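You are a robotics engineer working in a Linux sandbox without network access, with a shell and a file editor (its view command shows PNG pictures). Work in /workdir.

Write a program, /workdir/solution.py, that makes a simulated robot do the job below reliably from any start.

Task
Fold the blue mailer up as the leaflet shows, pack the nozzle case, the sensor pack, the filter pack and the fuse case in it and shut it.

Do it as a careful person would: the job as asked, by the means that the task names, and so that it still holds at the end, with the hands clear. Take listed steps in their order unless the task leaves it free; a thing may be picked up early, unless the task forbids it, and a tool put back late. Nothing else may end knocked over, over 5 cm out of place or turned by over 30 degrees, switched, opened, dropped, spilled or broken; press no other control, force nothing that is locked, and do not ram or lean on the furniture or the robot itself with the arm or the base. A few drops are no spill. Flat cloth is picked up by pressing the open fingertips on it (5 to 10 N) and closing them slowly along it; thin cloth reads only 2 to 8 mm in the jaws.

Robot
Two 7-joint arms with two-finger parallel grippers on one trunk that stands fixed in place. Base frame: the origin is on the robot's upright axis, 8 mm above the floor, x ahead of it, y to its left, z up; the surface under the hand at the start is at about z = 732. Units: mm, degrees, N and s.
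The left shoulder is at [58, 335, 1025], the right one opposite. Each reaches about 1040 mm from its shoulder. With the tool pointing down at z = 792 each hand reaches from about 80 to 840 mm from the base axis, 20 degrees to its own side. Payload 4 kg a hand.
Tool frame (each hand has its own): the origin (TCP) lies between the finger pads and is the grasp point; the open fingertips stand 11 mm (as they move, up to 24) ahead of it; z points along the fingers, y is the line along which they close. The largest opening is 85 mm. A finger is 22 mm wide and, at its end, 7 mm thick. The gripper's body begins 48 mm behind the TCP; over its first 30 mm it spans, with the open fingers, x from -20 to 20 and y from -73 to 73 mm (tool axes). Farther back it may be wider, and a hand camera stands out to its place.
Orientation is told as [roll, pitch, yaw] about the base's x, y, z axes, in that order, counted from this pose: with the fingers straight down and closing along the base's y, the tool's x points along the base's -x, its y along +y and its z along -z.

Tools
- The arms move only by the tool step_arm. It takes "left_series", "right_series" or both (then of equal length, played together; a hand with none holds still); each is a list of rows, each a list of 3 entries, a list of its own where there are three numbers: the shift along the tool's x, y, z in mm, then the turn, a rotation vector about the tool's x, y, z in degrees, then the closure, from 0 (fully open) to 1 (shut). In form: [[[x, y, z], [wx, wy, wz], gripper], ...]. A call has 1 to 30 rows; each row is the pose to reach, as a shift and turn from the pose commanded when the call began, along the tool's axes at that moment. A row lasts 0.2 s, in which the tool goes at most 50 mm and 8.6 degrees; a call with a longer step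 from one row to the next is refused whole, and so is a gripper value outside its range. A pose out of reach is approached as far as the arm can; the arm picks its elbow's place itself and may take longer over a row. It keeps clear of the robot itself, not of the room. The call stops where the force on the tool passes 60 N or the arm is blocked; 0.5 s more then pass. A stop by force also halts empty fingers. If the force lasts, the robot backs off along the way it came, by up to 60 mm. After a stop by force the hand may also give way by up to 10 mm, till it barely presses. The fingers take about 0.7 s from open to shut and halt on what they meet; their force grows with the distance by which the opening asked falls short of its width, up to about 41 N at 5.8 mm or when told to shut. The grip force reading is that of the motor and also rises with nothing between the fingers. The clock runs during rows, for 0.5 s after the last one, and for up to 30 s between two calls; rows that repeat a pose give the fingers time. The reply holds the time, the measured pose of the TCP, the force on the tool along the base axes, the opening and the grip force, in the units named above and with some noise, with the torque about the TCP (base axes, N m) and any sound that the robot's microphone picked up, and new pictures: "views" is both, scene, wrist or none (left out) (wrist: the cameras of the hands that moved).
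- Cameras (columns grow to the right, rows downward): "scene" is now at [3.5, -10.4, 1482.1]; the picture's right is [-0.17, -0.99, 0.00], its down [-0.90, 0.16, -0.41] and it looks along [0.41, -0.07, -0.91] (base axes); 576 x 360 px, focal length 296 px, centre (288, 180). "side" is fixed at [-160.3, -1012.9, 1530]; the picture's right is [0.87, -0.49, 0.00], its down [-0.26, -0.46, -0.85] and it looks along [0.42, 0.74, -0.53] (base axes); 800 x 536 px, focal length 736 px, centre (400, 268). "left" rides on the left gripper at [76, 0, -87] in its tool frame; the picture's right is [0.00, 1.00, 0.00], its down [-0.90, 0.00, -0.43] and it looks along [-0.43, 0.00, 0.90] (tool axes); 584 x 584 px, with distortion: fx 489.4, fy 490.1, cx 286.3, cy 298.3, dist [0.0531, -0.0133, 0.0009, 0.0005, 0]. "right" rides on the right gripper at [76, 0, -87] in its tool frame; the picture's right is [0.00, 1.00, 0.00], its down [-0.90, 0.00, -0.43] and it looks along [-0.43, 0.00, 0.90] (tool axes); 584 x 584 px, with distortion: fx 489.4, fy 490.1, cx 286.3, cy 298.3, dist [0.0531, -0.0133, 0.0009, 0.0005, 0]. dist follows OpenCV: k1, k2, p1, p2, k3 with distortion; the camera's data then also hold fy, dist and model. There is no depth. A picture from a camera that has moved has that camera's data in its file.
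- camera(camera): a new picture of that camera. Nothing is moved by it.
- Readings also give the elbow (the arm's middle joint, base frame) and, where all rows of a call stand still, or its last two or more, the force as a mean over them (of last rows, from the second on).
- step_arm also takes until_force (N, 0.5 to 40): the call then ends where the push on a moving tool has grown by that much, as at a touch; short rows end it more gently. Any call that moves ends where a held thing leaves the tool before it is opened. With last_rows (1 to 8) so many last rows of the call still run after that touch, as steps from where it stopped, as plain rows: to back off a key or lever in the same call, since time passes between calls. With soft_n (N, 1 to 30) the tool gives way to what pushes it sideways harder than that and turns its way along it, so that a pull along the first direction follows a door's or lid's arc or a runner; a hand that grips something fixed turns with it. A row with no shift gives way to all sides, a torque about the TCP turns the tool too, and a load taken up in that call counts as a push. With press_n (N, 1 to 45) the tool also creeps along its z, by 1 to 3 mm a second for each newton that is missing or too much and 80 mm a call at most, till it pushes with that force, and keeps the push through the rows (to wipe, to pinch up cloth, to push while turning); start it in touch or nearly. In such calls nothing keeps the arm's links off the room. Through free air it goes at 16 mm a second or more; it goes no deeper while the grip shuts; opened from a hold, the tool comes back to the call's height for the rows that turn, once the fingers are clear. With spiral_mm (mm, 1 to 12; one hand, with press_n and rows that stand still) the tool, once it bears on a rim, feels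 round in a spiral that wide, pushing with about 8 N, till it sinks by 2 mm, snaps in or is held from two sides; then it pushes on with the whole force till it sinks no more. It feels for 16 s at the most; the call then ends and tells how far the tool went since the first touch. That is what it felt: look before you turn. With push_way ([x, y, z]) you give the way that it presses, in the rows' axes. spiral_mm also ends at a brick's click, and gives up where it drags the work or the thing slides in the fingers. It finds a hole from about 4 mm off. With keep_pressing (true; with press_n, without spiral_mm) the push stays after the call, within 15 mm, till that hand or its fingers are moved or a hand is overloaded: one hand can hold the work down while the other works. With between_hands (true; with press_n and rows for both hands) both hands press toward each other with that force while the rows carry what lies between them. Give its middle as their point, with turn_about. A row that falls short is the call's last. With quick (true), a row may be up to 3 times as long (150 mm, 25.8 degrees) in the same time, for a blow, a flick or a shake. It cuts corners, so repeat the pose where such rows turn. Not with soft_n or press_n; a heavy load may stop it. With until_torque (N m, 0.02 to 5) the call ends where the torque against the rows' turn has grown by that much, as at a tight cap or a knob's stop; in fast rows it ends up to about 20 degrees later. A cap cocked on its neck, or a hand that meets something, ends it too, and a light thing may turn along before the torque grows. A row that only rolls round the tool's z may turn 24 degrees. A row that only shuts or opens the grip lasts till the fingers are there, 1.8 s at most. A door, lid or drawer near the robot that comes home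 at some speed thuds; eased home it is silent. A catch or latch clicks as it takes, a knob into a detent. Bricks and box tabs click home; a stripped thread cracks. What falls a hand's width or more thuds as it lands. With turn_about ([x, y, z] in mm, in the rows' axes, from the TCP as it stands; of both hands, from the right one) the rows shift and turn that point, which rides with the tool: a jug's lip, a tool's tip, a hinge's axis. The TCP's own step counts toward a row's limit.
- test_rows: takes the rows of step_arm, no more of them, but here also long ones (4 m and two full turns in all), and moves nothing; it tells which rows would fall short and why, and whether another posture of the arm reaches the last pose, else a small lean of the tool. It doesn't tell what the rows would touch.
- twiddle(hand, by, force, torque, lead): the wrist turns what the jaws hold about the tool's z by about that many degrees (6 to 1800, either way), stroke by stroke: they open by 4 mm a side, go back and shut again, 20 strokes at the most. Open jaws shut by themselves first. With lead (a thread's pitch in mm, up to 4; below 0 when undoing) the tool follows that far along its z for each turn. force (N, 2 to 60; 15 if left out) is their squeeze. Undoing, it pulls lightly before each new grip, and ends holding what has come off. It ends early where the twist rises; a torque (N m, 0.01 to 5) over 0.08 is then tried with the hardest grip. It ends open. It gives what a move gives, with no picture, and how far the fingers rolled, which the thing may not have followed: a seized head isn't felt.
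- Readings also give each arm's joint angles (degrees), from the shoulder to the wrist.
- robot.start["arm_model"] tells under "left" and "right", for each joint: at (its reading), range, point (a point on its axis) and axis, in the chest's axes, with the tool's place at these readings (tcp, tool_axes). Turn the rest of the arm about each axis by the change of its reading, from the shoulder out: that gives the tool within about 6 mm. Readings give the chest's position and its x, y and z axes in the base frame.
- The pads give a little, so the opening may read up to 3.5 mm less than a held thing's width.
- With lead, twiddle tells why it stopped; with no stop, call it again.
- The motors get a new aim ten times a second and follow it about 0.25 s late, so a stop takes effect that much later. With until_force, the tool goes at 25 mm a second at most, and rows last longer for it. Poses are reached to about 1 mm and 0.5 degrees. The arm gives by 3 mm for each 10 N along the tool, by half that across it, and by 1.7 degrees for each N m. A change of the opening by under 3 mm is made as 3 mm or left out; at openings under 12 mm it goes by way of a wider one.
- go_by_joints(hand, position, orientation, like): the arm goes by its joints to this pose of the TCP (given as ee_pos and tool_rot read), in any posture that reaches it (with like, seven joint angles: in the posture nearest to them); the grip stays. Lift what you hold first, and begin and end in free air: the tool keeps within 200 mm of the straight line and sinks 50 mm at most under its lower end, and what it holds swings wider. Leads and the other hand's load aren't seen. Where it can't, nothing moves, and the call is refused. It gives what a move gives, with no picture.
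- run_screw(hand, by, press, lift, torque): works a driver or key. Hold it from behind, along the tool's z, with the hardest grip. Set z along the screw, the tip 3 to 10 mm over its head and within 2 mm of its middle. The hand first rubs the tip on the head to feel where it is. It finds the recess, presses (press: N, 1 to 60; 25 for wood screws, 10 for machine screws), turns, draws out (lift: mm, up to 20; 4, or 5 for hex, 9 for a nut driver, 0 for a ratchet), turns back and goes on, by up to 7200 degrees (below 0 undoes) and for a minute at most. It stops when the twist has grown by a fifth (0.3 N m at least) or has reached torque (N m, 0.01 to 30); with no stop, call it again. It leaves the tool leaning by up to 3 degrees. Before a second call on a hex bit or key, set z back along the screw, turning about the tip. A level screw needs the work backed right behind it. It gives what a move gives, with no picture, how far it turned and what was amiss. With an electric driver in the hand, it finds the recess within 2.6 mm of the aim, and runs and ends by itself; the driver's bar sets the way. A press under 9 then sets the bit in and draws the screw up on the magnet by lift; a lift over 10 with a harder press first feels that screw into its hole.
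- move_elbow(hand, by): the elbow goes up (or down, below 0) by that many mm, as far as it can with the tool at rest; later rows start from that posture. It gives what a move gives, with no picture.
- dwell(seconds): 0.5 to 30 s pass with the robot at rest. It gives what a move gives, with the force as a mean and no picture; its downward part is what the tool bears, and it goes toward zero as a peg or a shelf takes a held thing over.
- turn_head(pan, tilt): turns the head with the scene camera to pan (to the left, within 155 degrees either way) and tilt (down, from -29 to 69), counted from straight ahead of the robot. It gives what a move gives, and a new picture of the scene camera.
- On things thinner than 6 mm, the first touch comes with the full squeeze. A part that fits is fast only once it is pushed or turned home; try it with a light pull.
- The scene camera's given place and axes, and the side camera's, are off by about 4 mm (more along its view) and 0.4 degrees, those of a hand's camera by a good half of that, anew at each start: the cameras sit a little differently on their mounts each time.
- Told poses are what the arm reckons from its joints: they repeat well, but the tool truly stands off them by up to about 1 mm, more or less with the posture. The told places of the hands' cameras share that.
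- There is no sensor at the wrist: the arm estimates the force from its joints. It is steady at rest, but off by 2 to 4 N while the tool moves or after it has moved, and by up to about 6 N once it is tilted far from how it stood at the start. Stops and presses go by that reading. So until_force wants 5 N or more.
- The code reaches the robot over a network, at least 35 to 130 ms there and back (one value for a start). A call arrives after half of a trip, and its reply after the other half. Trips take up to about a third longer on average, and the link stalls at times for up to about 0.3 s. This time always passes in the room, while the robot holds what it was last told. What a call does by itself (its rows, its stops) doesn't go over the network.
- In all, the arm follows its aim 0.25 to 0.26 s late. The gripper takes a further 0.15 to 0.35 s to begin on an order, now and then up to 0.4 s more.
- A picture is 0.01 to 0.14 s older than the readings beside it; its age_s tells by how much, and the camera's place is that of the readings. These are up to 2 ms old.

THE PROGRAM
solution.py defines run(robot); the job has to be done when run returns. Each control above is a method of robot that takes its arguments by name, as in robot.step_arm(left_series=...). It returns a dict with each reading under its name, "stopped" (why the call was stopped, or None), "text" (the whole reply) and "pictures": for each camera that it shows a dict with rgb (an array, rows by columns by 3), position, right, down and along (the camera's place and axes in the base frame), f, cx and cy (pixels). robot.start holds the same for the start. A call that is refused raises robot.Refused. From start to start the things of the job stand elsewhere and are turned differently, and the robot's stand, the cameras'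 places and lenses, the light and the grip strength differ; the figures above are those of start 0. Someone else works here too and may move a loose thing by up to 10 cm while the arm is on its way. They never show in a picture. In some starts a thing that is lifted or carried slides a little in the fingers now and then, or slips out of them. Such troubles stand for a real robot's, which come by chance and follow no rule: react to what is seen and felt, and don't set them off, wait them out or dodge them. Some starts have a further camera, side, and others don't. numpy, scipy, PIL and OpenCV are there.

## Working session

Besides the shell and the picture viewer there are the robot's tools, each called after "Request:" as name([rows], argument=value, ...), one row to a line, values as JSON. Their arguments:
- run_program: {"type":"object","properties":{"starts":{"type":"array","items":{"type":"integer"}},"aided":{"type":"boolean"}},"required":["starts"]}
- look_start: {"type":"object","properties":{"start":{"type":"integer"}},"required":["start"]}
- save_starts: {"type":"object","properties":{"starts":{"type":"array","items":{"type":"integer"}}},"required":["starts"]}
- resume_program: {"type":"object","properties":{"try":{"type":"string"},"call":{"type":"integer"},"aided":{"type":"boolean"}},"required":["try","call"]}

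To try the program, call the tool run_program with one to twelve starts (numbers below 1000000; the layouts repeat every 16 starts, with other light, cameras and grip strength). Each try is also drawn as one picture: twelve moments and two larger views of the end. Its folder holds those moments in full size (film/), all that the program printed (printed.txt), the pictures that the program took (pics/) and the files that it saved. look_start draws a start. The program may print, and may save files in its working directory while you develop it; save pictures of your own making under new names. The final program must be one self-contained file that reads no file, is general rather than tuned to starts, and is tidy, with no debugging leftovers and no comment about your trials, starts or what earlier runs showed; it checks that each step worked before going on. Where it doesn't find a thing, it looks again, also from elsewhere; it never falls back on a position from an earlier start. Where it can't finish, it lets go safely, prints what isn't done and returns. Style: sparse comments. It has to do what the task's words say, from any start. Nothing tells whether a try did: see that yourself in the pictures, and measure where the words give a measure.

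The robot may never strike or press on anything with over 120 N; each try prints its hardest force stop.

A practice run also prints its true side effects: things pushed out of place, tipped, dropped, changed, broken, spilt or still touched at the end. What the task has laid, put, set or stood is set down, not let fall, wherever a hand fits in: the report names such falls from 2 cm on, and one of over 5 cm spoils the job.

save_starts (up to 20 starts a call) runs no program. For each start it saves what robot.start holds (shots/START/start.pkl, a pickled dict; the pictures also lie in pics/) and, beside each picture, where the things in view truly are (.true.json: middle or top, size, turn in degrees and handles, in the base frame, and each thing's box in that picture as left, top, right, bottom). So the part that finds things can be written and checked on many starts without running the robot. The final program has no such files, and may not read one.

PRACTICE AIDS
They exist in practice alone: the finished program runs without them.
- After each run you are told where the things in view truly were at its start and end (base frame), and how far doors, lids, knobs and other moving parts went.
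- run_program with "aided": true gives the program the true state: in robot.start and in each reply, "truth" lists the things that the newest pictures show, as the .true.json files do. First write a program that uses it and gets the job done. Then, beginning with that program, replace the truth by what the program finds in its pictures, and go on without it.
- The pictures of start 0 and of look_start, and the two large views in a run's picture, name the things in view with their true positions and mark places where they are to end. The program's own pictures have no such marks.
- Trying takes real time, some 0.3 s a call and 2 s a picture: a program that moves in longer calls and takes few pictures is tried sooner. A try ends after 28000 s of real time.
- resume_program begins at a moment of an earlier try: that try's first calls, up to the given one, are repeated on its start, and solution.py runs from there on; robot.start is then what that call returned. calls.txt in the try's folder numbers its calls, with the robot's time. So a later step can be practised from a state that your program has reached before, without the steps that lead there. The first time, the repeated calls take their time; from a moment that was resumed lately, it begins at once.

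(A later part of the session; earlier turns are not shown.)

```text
truly, at the start (base frame, mm): blue mailer middle [544.0, 34.0, 748.0], turned -101.0 degrees; nozzle case middle [778.0, 274.0, 754.0], turned -15.0 degrees; blue mailer inside top [548.0, 34.0, 749.0], turned -101.0 degrees; sensor pack middle [649.0, 326.0, 755.0], turned -52.0 degrees; filter pack middle [415.0, -312.0, 754.0], turned 150.0 degrees; fuse case middle [515.0, -245.0, 754.0], turned -119.0 degrees; blue mailer right inner wall middle [509.0, -152.0, 748.0], turned to 0.0 degrees (shut 90.0, open 0.0); blue mailer right wall top middle [514.0, -122.0, 748.0], turned to 0.0 degrees (shut 90.0, open 0.0); blue mailer left front ear middle [485.0, 168.0, 748.0], turned to -0.0 degrees (shut 90.0, open 0.0); blue mailer right outer wall middle [520.0, -90.0, 748.0], turned to -0.0 degrees (shut 90.0, open 0.0); blue mailer left outer wall middle [568.0, 159.0, 748.0], turned to -0.0 degrees (shut 90.0, open 0.0); blue mailer left wall top middle [574.0, 190.0, 748.0], turned to 0.0 degrees (shut 90.0, open 0.0); blue mailer left inner wall middle [580.0, 221.0, 748.0], turned to 0.0 degrees (shut 90.0, open 0.0); blue mailer right back ear middle [604.0, -99.0, 748.0], turned to 0.0 degrees (shut 90.0, open 0.0); blue mailer right front ear middle [440.0, -68.0, 748.0], turned to -0.0 degrees (shut 90.0, open 0.0); blue mailer front wall middle [461.0, 50.0, 748.0], turned to 0.0 degrees (shut 90.0, open 0.0)
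truly, at the end (base frame, mm): blue mailer middle [471.0, -6.0, 748.0], turned -90.0 degrees; nozzle case middle [475.0, -64.0, 757.0], turned -180.0 degrees; sensor pack middle [473.0, 51.0, 758.0], turned -177.0 degrees; filter pack middle [493.0, -1.0, 757.0], turned -90.0 degrees; fuse case middle [450.0, -1.0, 757.0], turned 90.0 degrees; blue mailer right wall top middle [472.0, -101.0, 805.0], turned to 92.7 degrees (shut 90.0, open 0.0); blue mailer left wall top middle [470.0, 89.0, 805.0], turned to 91.1 degrees (shut 90.0, open 0.0); blue mailer right lid wing middle [472.0, -92.0, 782.0], turned to 92.6 degrees (shut 90.0, open 0.0); blue mailer right outer wall middle [472.0, -104.0, 777.0], turned to 89.5 degrees (shut 90.0, open 0.0); blue mailer left lid wing middle [471.0, 80.0, 782.0], turned to 94.4 degrees (shut 90.0, open 0.0); blue mailer left outer wall middle [470.0, 93.0, 777.0], turned to 89.5 degrees (shut 90.0, open 0.0); blue mailer right inner wall middle [472.0, -97.0, 777.0], turned to 86.6 degrees (shut 90.0, open 0.0); blue mailer left inner wall middle [470.0, 86.0, 777.0], turned to 88.2 degrees (shut 90.0, open 0.0); blue mailer left front ear middle [438.0, 89.0, 775.0], turned to 89.5 degrees (shut 90.0, open 0.0); blue mailer right back ear middle [503.0, -101.0, 775.0], turned to 89.5 degrees (shut 90.0, open 0.0); blue mailer left back ear middle [501.0, 90.0, 775.0], turned to 89.5 degrees (shut 90.0, open 0.0)
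truly, parts that move: blue mailer right inner wall turns from 90 (shut) to 0 (open) degrees: 0 at the start, 0 to 109.8 on the way, 86.6 at the end; blue mailer right wall top turns from 90 (shut) to 0 (open) degrees: 0 at the start, 0 to 98.4 on the way, 92.7 at the end; blue mailer left front ear turns from 90 (shut) to 0 (open) degrees: -0 at the start, -18.1 to 160.3 on the way, 89.5 at the end; blue mailer right outer wall turns from 90 (shut) to 0 (open) degrees: -0 at the start, -0.1 to 90.4 on the way, 89.5 at the end; blue mailer left outer wall turns from 90 (shut) to 0 (open) degrees: -0 at the start, -0 to 90.5 on the way, 89.5 at the end; blue mailer left wall top turns from 90 (shut) to 0 (open) degrees: 0 at the start, 0 to 94 on the way, 91.1 at the end; blue mailer left inner wall turns from 90 (shut) to 0 (open) degrees: 0 at the start, 0 to 122.5 on the way, 88.2 at the end; blue mailer right back ear turns from 90 (shut) to 0 (open) degrees: 0 at the start, -32.9 to 157.6 on the way, 89.5 at the end
The mailer is folded, packed and shut.

start 175: the program ran to its end; ended at 730 s after 477 calls; force stops 0; side effects: none; picture: runs/123_start175/film.png
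truly, at the start (base frame, mm): blue mailer middle [530.0, -27.0, 744.0], turned -130.0 degrees; nozzle case middle [427.0, 334.0, 750.0], turned -32.0 degrees; blue mailer inside top [533.0, -30.0, 745.0], turned -130.0 degrees; sensor pack middle [428.0, 240.0, 751.0], turned -134.0 degrees; filter pack middle [462.0, -331.0, 750.0], turned 120.0 degrees; fuse case middle [665.0, -325.0, 750.0], turned -69.0 degrees; blue mailer right lid wing middle [589.0, -219.0, 744.0], turned to 0.0 degrees (shut 90.0, open 0.0); blue mailer right back ear middle [516.0, -172.0, 744.0], turned to 0.0 degrees (shut 90.0, open 0.0); blue mailer right inner wall middle [406.0, -172.0, 744.0], turned to 0.0 degrees (shut 90.0, open 0.0); blue mailer right wall top middle [427.0, -148.0, 744.0], turned to 0.0 degrees (shut 90.0, open 0.0); blue mailer lid middle [658.0, -136.0, 744.0], turned to -0.0 degrees (shut 90.0, open 0.0); blue mailer tuck flap middle [719.0, -188.0, 744.0], turned to -0.0 degrees (shut 90.0, open 0.0); blue mailer right outer wall middle [447.0, -124.0, 744.0], turned to -0.0 degrees (shut 90.0, open 0.0); blue mailer back wall middle [594.0, -82.0, 744.0], turned to -0.0 degrees (shut 90.0, open 0.0); blue mailer left front ear middle [544.0, 118.0, 744.0], turned to -0.0 degrees (shut 90.0, open 0.0); blue mailer right front ear middle [388.0, -64.0, 744.0], turned to -0.0 degrees (shut 90.0, open 0.0)
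truly, at the end (base frame, mm): blue mailer middle [466.0, -3.0, 744.0], turned -93.0 degrees; nozzle case middle [466.0, -61.0, 753.0], turned 177.0 degrees; blue mailer inside top [470.0, -3.0, 745.0], turned -93.0 degrees; sensor pack middle [473.0, 60.0, 754.0], turned 177.0 degrees; filter pack middle [491.0, 1.0, 753.0], turned -93.0 degrees; fuse case middle [447.0, 3.0, 753.0], turned 87.0 degrees; blue mailer left wall top middle [471.0, 93.0, 801.0], turned to 91.6 degrees (shut 90.0, open 0.0); blue mailer right wall top middle [461.0, -98.0, 800.0], turned to 92.8 degrees (shut 90.0, open 0.0); blue mailer left lid wing middle [471.0, 82.0, 778.0], turned to 95.4 degrees (shut 90.0, open 0.0); blue mailer right lid wing middle [462.0, -88.0, 777.0], turned to 93.3 degrees (shut 90.0, open 0.0); blue mailer left outer wall middle [471.0, 96.0, 772.0], turned to 89.5 degrees (shut 90.0, open 0.0); blue mailer right outer wall middle [461.0, -101.0, 772.0], turned to 89.5 degrees (shut 90.0, open 0.0); blue mailer left inner wall middle [471.0, 89.0, 772.0], turned to 87.7 degrees (shut 90.0, open 0.0); blue mailer left front ear middle [439.0, 94.0, 771.0], turned to 89.5 degrees (shut 90.0, open 0.0); blue mailer right inner wall middle [461.0, -94.0, 772.0], turned to 86.5 degrees (shut 90.0, open 0.0); blue mailer right front ear middle [429.0, -96.0, 771.0], turned to 89.5 degrees (shut 90.0, open 0.0)
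truly, parts that move: blue mailer right lid wing turns from 90 (shut) to 0 (open) degrees: 0 at the start, 0 to 163.3 on the way, 93.3 at the end; blue mailer right back ear turns from 90 (shut) to 0 (open) degrees: 0 at the start, -37.7 to 158.4 on the way, 89.5 at the end; blue mailer right inner wall turns from 90 (shut) to 0 (open) degrees: 0 at the start, 0 to 109.6 on the way, 86.5 at the end; blue mailer right wall top turns from 90 (shut) to 0 (open) degrees: 0 at the start, 0 to 99.2 on the way, 92.8 at the end; blue mailer lid turns from 90 (shut) to 0 (open) degrees: -0 at the start, -59.1 to 91.5 on the way, 91.5 at the end; blue mailer tuck flap turns from 90 (shut) to 0 (open) degrees: -0 at the start, -0 to 96.2 on the way, 88 at the end; blue mailer right outer wall turns from 90 (shut) to 0 (open) degrees: -0 at the start, -0 to 90.5 on the way, 89.5 at the end; blue mailer back wall turns from 90 (shut) to 0 (open) degrees: -0 at the start, -0 to 149.4 on the way, 90.9 at the end
The mailer is folded, packed and shut.

start 176: the program ran to its end; ended at 768 s after 485 calls; force stops 0; side effects: none; picture: runs/123_start176/film.png
truly, at the start (base frame, mm): blue mailer middle [467.0, 47.0, 733.0], turned 112.0 degrees; nozzle case middle [592.0, 216.0, 740.0], turned -11.0 degrees; blue mailer inside top [463.0, 45.0, 735.0], turned 112.0 degrees; sensor pack middle [393.0, 386.0, 740.0], turned 128.0 degrees; filter pack middle [273.0, -236.0, 740.0], turned 61.0 degrees; fuse case middle [281.0, -355.0, 740.0], turned 57.0 degrees; blue mailer right front ear middle [499.0, 190.0, 733.0], turned to -0.0 degrees (shut 90.0, open 0.0); blue mailer right wall top middle [406.0, 194.0, 733.0], turned to 0.0 degrees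 (shut 90.0, open 0.0); blue mailer right inner wall middle [394.0, 223.0, 733.0], turned to 0.0 degrees (shut 90.0, open 0.0); blue mailer right outer wall middle [418.0, 164.0, 733.0], turned to -0.0 degrees (shut 90.0, open 0.0); blue mailer front wall middle [545.0, 79.0, 733.0], turned to 0.0 degrees (shut 90.0, open 0.0); blue mailer right back ear middle [344.0, 126.0, 733.0], turned to 0.0 degrees (shut 90.0, open 0.0); blue mailer left inner wall middle [540.0, -129.0, 733.0], turned to 0.0 degrees (shut 90.0, open 0.0); blue mailer left wall top middle [528.0, -100.0, 733.0], turned to 0.0 degrees (shut 90.0, open 0.0); blue mailer left back ear middle [435.0, -96.0, 733.0], turned to 0.0 degrees (shut 90.0, open 0.0); blue mailer back wall middle [388.0, 15.0, 733.0], turned to -0.0 degrees (shut 90.0, open 0.0)
truly, at the end (base frame, mm): blue mailer middle [438.0, -6.0, 733.0], turned -90.0 degrees; nozzle case middle [440.0, -66.0, 743.0], turned 180.0 degrees; blue mailer inside top [442.0, -6.0, 735.0], turned -90.0 degrees; sensor pack middle [439.0, 56.0, 743.0], turned 0.0 degrees; filter pack middle [464.0, -3.0, 743.0], turned -89.0 degrees; fuse case middle [420.0, -3.0, 743.0], turned -90.0 degrees; blue mailer left wall top middle [438.0, 89.0, 790.0], turned to 91.2 degrees (shut 90.0, open 0.0); blue mailer right wall top middle [438.0, -101.0, 790.0], turned to 93.3 degrees (shut 90.0, open 0.0); blue mailer left lid wing middle [438.0, 80.0, 767.0], turned to 93.8 degrees (shut 90.0, open 0.0); blue mailer left outer wall middle [438.0, 92.0, 762.0], turned to 89.5 degrees (shut 90.0, open 0.0); blue mailer right lid wing middle [439.0, -91.0, 767.0], turned to 94.8 degrees (shut 90.0, open 0.0); blue mailer right outer wall middle [438.0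, -105.0, 762.0], turned to 89.5 degrees (shut 90.0, open 0.0); blue mailer left inner wall middle [438.0, 85.0, 762.0], turned to 88.0 degrees (shut 90.0, open 0.0); blue mailer left front ear middle [406.0, 89.0, 761.0], turned to 89.5 degrees (shut 90.0, open 0.0); blue mailer right inner wall middle [438.0, -97.0, 762.0], turned to 85.9 degrees (shut 90.0, open 0.0); blue mailer right front ear middle [406.0, -101.0, 761.0], turned to 89.5 degrees (shut 90.0, open 0.0)
truly, parts that move: blue mailer right front ear turns from 90 (shut) to 0 (open) degrees: -0 at the start, -21.7 to 162 on the way, 89.5 at the end; blue mailer right wall top turns from 90 (shut) to 0 (open) degrees: 0 at the start, 0 to 99.3 on the way, 93.3 at the end; blue mailer right inner wall turns from 90 (shut) to 0 (open) degrees: 0 at the start, -0.1 to 104.7 on the way, 85.9 at the end; blue mailer right outer wall turns from 90 (shut) to 0 (open) degrees: -0 at the start, -0 to 90.4 on the way, 89.5 at the end; blue mailer front wall turns from 90 (shut) to 0 (open) degrees: 0 at the start, 0 to 144.2 on the way, 89.4 at the end; blue mailer right back ear turns from 90 (shut) to 0 (open) degrees: 0 at the start, -62.3 to 158.6 on the way, 89.5 at the end; blue mailer left inner wall turns from 90 (shut) to 0 (open) degrees: 0 at the start, 0 to 110.2 on the way, 88 at the end; blue mailer left wall top turns from 90 (shut) to 0 (open) degrees: 0 at the start, 0 to 98.3 on the way, 91.2 at the end
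The mailer is folded, packed and shut.

start 177: the program ran to its end; ended at 706 s after 489 calls; force stops 0; side effects: none; picture: runs/123_start177/film.png
truly, at the start (base frame, mm): blue mailer middle [376.0, -106.0, 743.0], turned -56.0 degrees; nozzle case middle [346.0, 289.0, 749.0], turned -134.0 degrees; blue mailer inside top [380.0, -104.0, 744.0], turned -56.0 degrees; sensor pack middle [596.0, 182.0, 750.0], turned -180.0 degrees; filter pack middle [285.0, -460.0, 749.0], turned 57.0 degrees; fuse case middle [288.0, -335.0, 749.0], turned 86.0 degrees; blue mailer tuck flap middle [582.0, 33.0, 743.0], turned to -0.0 degrees (shut 90.0, open 0.0); blue mailer left lid wing middle [457.0, 78.0, 743.0], turned to 0.0 degrees (shut 90.0, open 0.0); blue mailer lid middle [516.0, -12.0, 743.0], turned to -0.0 degrees (shut 90.0, open 0.0); blue mailer left back ear middle [379.0, 40.0, 743.0], turned to 0.0 degrees (shut 90.0, open 0.0); blue mailer back wall middle [447.0, -58.0, 743.0], turned to -0.0 degrees (shut 90.0, open 0.0); blue mailer right lid wing middle [577.0, -101.0, 743.0], turned to 0.0 degrees (shut 90.0, open 0.0); blue mailer right inner wall middle [483.0, -264.0, 743.0], turned to 0.0 degrees (shut 90.0, open 0.0); blue mailer left outer wall middle [305.0, -1.0, 743.0], turned to -0.0 degrees (shut 90.0, open 0.0); blue mailer right back ear middle [513.0, -158.0, 743.0], turned to 0.0 degrees (shut 90.0, open 0.0); blue mailer left wall top middle [288.0, 26.0, 743.0], turned to 0.0 degrees (shut 90.0, open 0.0)
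truly, at the end (base frame, mm): blue mailer middle [423.0, -2.0, 743.0], turned -89.0 degrees; nozzle case middle [428.0, -62.0, 752.0], turned -180.0 degrees; blue mailer inside top [427.0, -2.0, 744.0], turned -89.0 degrees; sensor pack middle [426.0, 60.0, 753.0], turned 1.0 degrees; filter pack middle [448.0, 1.0, 752.0], turned -89.0 degrees; fuse case middle [405.0, 0.0, 752.0], turned -89.0 degrees; blue mailer right wall top middle [424.0, -97.0, 800.0], turned to 92.8 degrees (shut 90.0, open 0.0); blue mailer left wall top middle [422.0, 93.0, 800.0], turned to 90.8 degrees (shut 90.0, open 0.0); blue mailer right lid wing middle [424.0, -88.0, 777.0], turned to 93.3 degrees (shut 90.0, open 0.0); blue mailer right outer wall middle [424.0, -101.0, 772.0], turned to 89.5 degrees (shut 90.0, open 0.0); blue mailer left lid wing middle [423.0, 85.0, 777.0], turned to 89.9 degrees (shut 90.0, open 0.0); blue mailer right inner wall middle [424.0, -94.0, 771.0], turned to 86.5 degrees (shut 90.0, open 0.0); blue mailer left outer wall middle [422.0, 96.0, 772.0], turned to 89.5 degrees (shut 90.0, open 0.0); blue mailer right front ear middle [392.0, -98.0, 770.0], turned to 89.5 degrees (shut 90.0, open 0.0); blue mailer left inner wall middle [422.0, 89.0, 772.0], turned to 88.4 degrees (shut 90.0, open 0.0); blue mailer left front ear middle [390.0, 93.0, 770.0], turned to 89.5 degrees (shut 90.0, open 0.0)
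truly, parts that move: blue mailer tuck flap turns from 90 (shut) to 0 (open) degrees: -0 at the start, -0 to 95.8 on the way, 88 at the end; blue mailer left lid wing turns from 90 (shut) to 0 (open) degrees: 0 at the start, 0 to 157.8 on the way, 89.9 at the end; blue mailer lid turns from 90 (shut) to 0 (open) degrees: -0 at the start, -60.2 to 91.5 on the way, 91.5 at the end; blue mailer left back ear turns from 90 (shut) to 0 (open) degrees: 0 at the start, -43.5 to 159.2 on the way, 89.5 at the end; blue mailer back wall turns from 90 (shut) to 0 (open) degrees: -0 at the start, -0 to 150.9 on the way, 90.9 at the end; blue mailer right lid wing turns from 90 (shut) to 0 (open) degrees: 0 at the start, 0 to 163.7 on the way, 93.3 at the end; blue mailer right inner wall turns from 90 (shut) to 0 (open) degrees: 0 at the start, 0 to 103.6 on the way, 86.5 at the end; blue mailer left outer wall turns from 90 (shut) to 0 (open) degrees: -0 at the start, -0 to 90.5 on the way, 89.5 at the end
The mailer is folded, packed and shut.
```

```bash
cd /workdir && ls && cmp solution.py keep/solution_123.py && ls runs | tail -15 && cat runs/123_start294/printed.txt | tail -40 && wc -l runs/123_start294/calls.txt && ls runs/123_start294/pics | wc -l
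```

```text
__pycache__
b.sh
c1.py
c2.py
cfg.json
cl2.py
clash.py
dbg.py
dev.py
drops.json
ds.py
e1.py
e10.py
e2.py
e3.py
e4.py
e5.py
e6.py
e7.py
e8.py
e9.py
ed.py
ev_lab.py
ev_scene.py
fold.py
keep
l2.sh
l3.sh
l4.sh
l5.sh
l6.sh
lg.sh
lib.py
lint.py
mk.sh
model.py
mont.py
o16.py
off.py
p1_arms.py
p2_model.py
p3_vision.py
p4_job.py
p5_sides.py
p6_lid.py
p7_packing.py
p9_run.py
pics
probe.py
r.py
r_lid.py
r_roll.py
runs
shots
sm.sh
solution.py
start0
t.py
t1.py
t2.py
t3.py
t5.py
t6.py
t7.py
tm.py
tm2.py
tm3.py
tm4.py
tr.py
tv.py
v
vis.py
122_start205
122_start230
122_start4
123_start168
123_start169
123_start170
123_start171
123_start172
123_start173
123_start174
123_start175
123_start176
123_start177
123_start183
123_start294
Setback: the fingers find nothing to press on
Setback: the fingers find nothing to press on
Not done: lock the right side, bend the left wing, bend the right wing, bend the flap, pack the nozzle case, pack the sensor pack, pack the filter pack, pack the fuse case, shut the lid
598 runs/123_start294/calls.txt
320
```

```bash
cd /workdir && cat p5_sides.py
```

```text
def across_side(side, pad, lean, w, forward=10):
    """Jaws astride a side wall; pad is the inner fingertip's distance from the middle and its height."""
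    R = turn(Y, side * lean) @ grip_axes(90, 0, -forward)
    tip = vec(side * pad[0], 0, pad[1] + 11 * sind(forward))
    return Pose(tip + vec(side * cosd(lean), 0, -sind(lean)) * w / 2, R, w)


def rolling(side, angle, radius, outer_pad, lean=0, rise=0):
    """The inner finger on a side's inner wall, which points along angle (270 is straight down)."""
    hinge = vec(np.interp(angle, [165, 270], [96, 91.4]), np.interp(angle, [165, 270], [60, 59]) + rise)
    pad = hinge + radius * vec(cosd(angle), sind(angle)) + 1.3 * vec(sind(angle), -cosd(angle))
    return across_side(side, pad, lean, (outer_pad - pad[0]) / cosd(lean))


class Sides(Walls):
    """Turns the ears in and rolls the side walls over them."""

    def fold_ear(self, hand, wall):
        side, back = SIDE[hand], wall == 'back'
        end = 1 if back else -1
        crease = Crease([95 * side, end * (56.5 + 16 * cosd(self.state[wall])), 14], X * side, -Y * end)

        def push(angle):
            R = grip_axes(90 - 90 * side, side * back * np.interp(angle, [60, 120], [45, 0]),
                          np.interp(angle, [20, 80, 140, 165], [0, -15, -15, -22] if back else [0, 0, 0, 8]))
            return Pose(crease.point + 40 * crease.along(angle) + 13.8 * crease.behind(angle), R, 0)

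        first = min(self.state[f'{hand} {wall} ear'], 45) - 25
        beside = push(first).moved(45 * side * X)
        self.move(hand, [beside.raised(100), beside, push(first)])
        self.move(hand, [push(a) for a in range(-75, 166, 15) if a > first], 150)
        self.wait(3)
        self.move(hand, [push(a) for a in range(150, 69, -15)]
                  + [push(60).moved(20 * side * X), push(60).moved(vec(50 * side, 0, 100))], 150)
        self.state[f'{hand} {wall} ear'] = 92

    def fold_ears(self, hand):
        side = SIDE[hand]
        self.hold(OTHER[hand], Pose([-25 * side, -5, 7.5], grip_axes(90 + 90 * side, -25 * side), 0))
        for wall in ('back', 'front'):
            self.fold_ear(hand, wall)
        self.move(OTHER[hand], [self.at(OTHER[hand]).raised(100)])

    def ears_are_in(self, hand):
        ears = [ear for ear in EARS if hand in ear]
        self.inspect(*({ear: range(-54, 61, 6)} for ear in ears))
        for ear in ears:
            angle, plainness = ear_angle([self.views[camera] for camera in HANDS], self.state, ear)
            self.state[ear] = angle if plainness > 0.45 else min(self.state[ear], 60)
        return min(self.state[ear] for ear in ears) > 85

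    def hold_ears(self, hand):
        """Pinches both ears of one end and draws them down, just so far that the long walls stand upright."""
        down = Pose([95 * SIDE[hand], 0, CARD], grip_axes(-90), 0)
        pinch = down.raised(max(0.9 * (88.5 - (self.state['front'] + self.state['back']) / 2), 1))
        self.approach(hand, pinch.opened(40).raised(100))
        self.move(hand, [pinch.opened(40).raised(12), pinch.opened(20).raised(4)]
                  + [pinch.opened(12)] * 2 + [pinch] * 4)
        self.move(hand, [down.raised(-14)], 30)
        self.state.update(front=88, back=88)
        self.look_again()
        if not self.holds(hand):
            raise Setback('the fingers have missed the ears')

    def hold_side(self, hand):
        down = Pose([95 * SIDE[hand], 0, CARD], grip_axes(-90), 0)
        self.approach(hand, down.opened(30).raised(100))
        self.move(hand, [down.opened(30).raised(12), down.opened(20).raised(3)] + [down.raised(1)] * 4)
        self.move(hand, [down.raised(-12)], 30)
        self.look_again()

    def lift_side(self, hand):
        """Lifts the side's far end, which also breaks in its top crease, then pushes it up and over."""
        side = SIDE[hand]
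        foot, top = Crease([98 * side, 0, 1.3], X * side), Crease([96 * side, 0, 59], X * side)

        def end(x, z, slope=90):
            return foot.finger(vec(x * side, 0, z), slope)

        def wedge(angle):
            stops = [1, 5, 12, 22, 35]
            return foot.finger(foot.face(angle, np.interp(angle, stops, [116, 108, 94, 88, 86])),
                               np.interp(angle, stops, [85, 70, 52, 50, 45]))

        def over(angle):
            return top.finger(top.face(angle, np.interp(angle, [95, 165], [30, 34])),
                              np.interp(angle, [100, 165], [45, 90]))

        self.move(hand, [end(225, 70)])
        floor = self.feel(hand, end(225, 0))
        way = ([(217.5, -1.5), (213.5, -1.5)] + [(210.5, z) for z in (-1.5, -1.5, -1, 0, 1, 2, 3.5, 6, 9, 14)]
               + [(209.5, 20), (207.5, 30), (203, 40), (196, 49), (186, 56, 88)] + [(174, 58, 85)] * 5)
        give = len(self.locked) * foot.out
        self.move(hand, [end(*stop).moved(floor * Z - give) for stop in way], 70)
        self.move(hand, [end(200, 40), end(218, 15), end(224, 3)], 150)
        self.move(hand, [wedge(a).raised(floor + 1.5) for a in (1, 5, 12, 17, 22)], 100)
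        self.move(hand, [wedge(a) for a in (28, 35, 42, 48)], 100)
        self.move(hand, [wedge(a) for a in (56, 64, 72, 80, 88)], 100)
        self.move(hand, [over(a) for a in range(95, 166, 10)], 100)
        self.move(hand, [across_side(side, (63, 67), 0, 0)], 100)
        self.move(hand, [rolling(side, 168, 35, 116)] * 2 + [rolling(side, 180, 41, 112, 8)], 50)

    def gather_side(self, hand):
        """Presses the top crease of a side that has sprung back half rolled up, and gets the jaws astride it."""
        side = SIDE[hand]
        foot, top = Crease([98 * side, 0, 1.3], X * side), Crease([96.5 * side, 0, 59], X * side)

        def astride(angle):
            lean, w = np.interp(angle, [45, 80], [35, 8]), np.interp(angle, [45, 80], [40, 55])
            pad = foot.face(angle, 50) - w * foot.along(-lean)
            return across_side(side, (pad[0] * side, pad[2]), lean, w)

        up = [foot.finger(foot.face(angle, radius), 45)
              for angle, radius in ((25, 50), (45, 50), (65, 50), (90, 52), (90, 60))]
        over = [top.finger(top.face(slope + 90, 12), slope).raised(-depth)
                for slope, depth in ((45, 0), (60, 2), (75, 6), (100, 11))]
        beside = up[0].moved(40 * foot.out)
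        self.move(hand, [beside.raised(90), beside])
        self.move(hand, up, 60)
        self.move(hand, over, 30)
        self.wait(3)
        self.move(hand, over[::-1] + up[:0:-1], 100)
        self.move(hand, [astride(35).moved(vec(20 * side, 0, 70))] * 2 + [astride(35)])
        self.move(hand, [astride(angle) for angle in range(44, 81, 9)], 60)

    def roll_side(self, hand):
        """Rolls the inner wall against the outer one, wipes it down in a light pinch and seats the tabs."""
        side, self.clicks = SIDE[hand], 0
        self.move(hand, [rolling(side, 195, 42, 104, 8), rolling(side, 210, 44, 101, 4)], 50)
        self.move(hand, [rolling(side, *stop) for stop in ((225, 46, 102), (240, 48, 104, -5), (250, 49, 106, -9))], 25)
        self.wait(2)
        pinch = rolling(side, 270, 49, 105.5, -9, 3.5)
        self.move(hand, [rolling(side, 258, 49, 105.5, -9, 2)] * 3 + [pinch.opened(12.5)] * 5, 25)
        for w, depth in ((12.5, 10), (9.4, 17)):
            if not self.clicks:
                self.move(hand, [self.at(hand).opened(w)] * 3 + [pinch.opened(w).raised(-depth)], 15)
        free, strip = pinch.opened(30).raised(-6), across_side(side, (93, 61), 0, 0, 0)
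        self.move(hand, [free] * 5 + [free.raised(66), strip.raised(18)], 100)
        self.press({hand: strip}, 28)
        self.wait(2)
        self.move(hand, [strip.raised(60)])

    def fold_side(self, hand):
        other = OTHER[hand]
        if other in self.locked:
            self.hold_side(other)
        else:
            self.hold_ears(other)
        if self.state[hand + ' outer'] > 30 and self.state[hand + ' top'] + self.state[hand + ' inner'] > 75:
            self.gather_side(hand)
        else:
            self.lift_side(hand)
        self.roll_side(hand)
        self.state.update({hand + ' outer': 90, hand + ' top': 90, hand + ' inner': 90, 'front': 90, 'back': 89})
        free = self.frame.get(self.measured(other, 0)).opened(30)
        self.move(other, [free] * 5 + [free.raised(90)], 100)

    def side_is_locked(self, hand):
        outer, top, inner = (f'{hand} {part}' for part in ('outer', 'top', 'inner'))
        self.inspect({outer: range(0, 91, 15), top: range(0, 91, 30), inner: range(0, 91, 30)})
        if self.clicks and self.state[outer] > 84:
            self.state.update(dict.fromkeys((outer, top, inner, hand + ' front ear', hand + ' back ear'), 90))
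            self.locked.add(hand)
            self.clicks = 0
        return hand in self.locked
```

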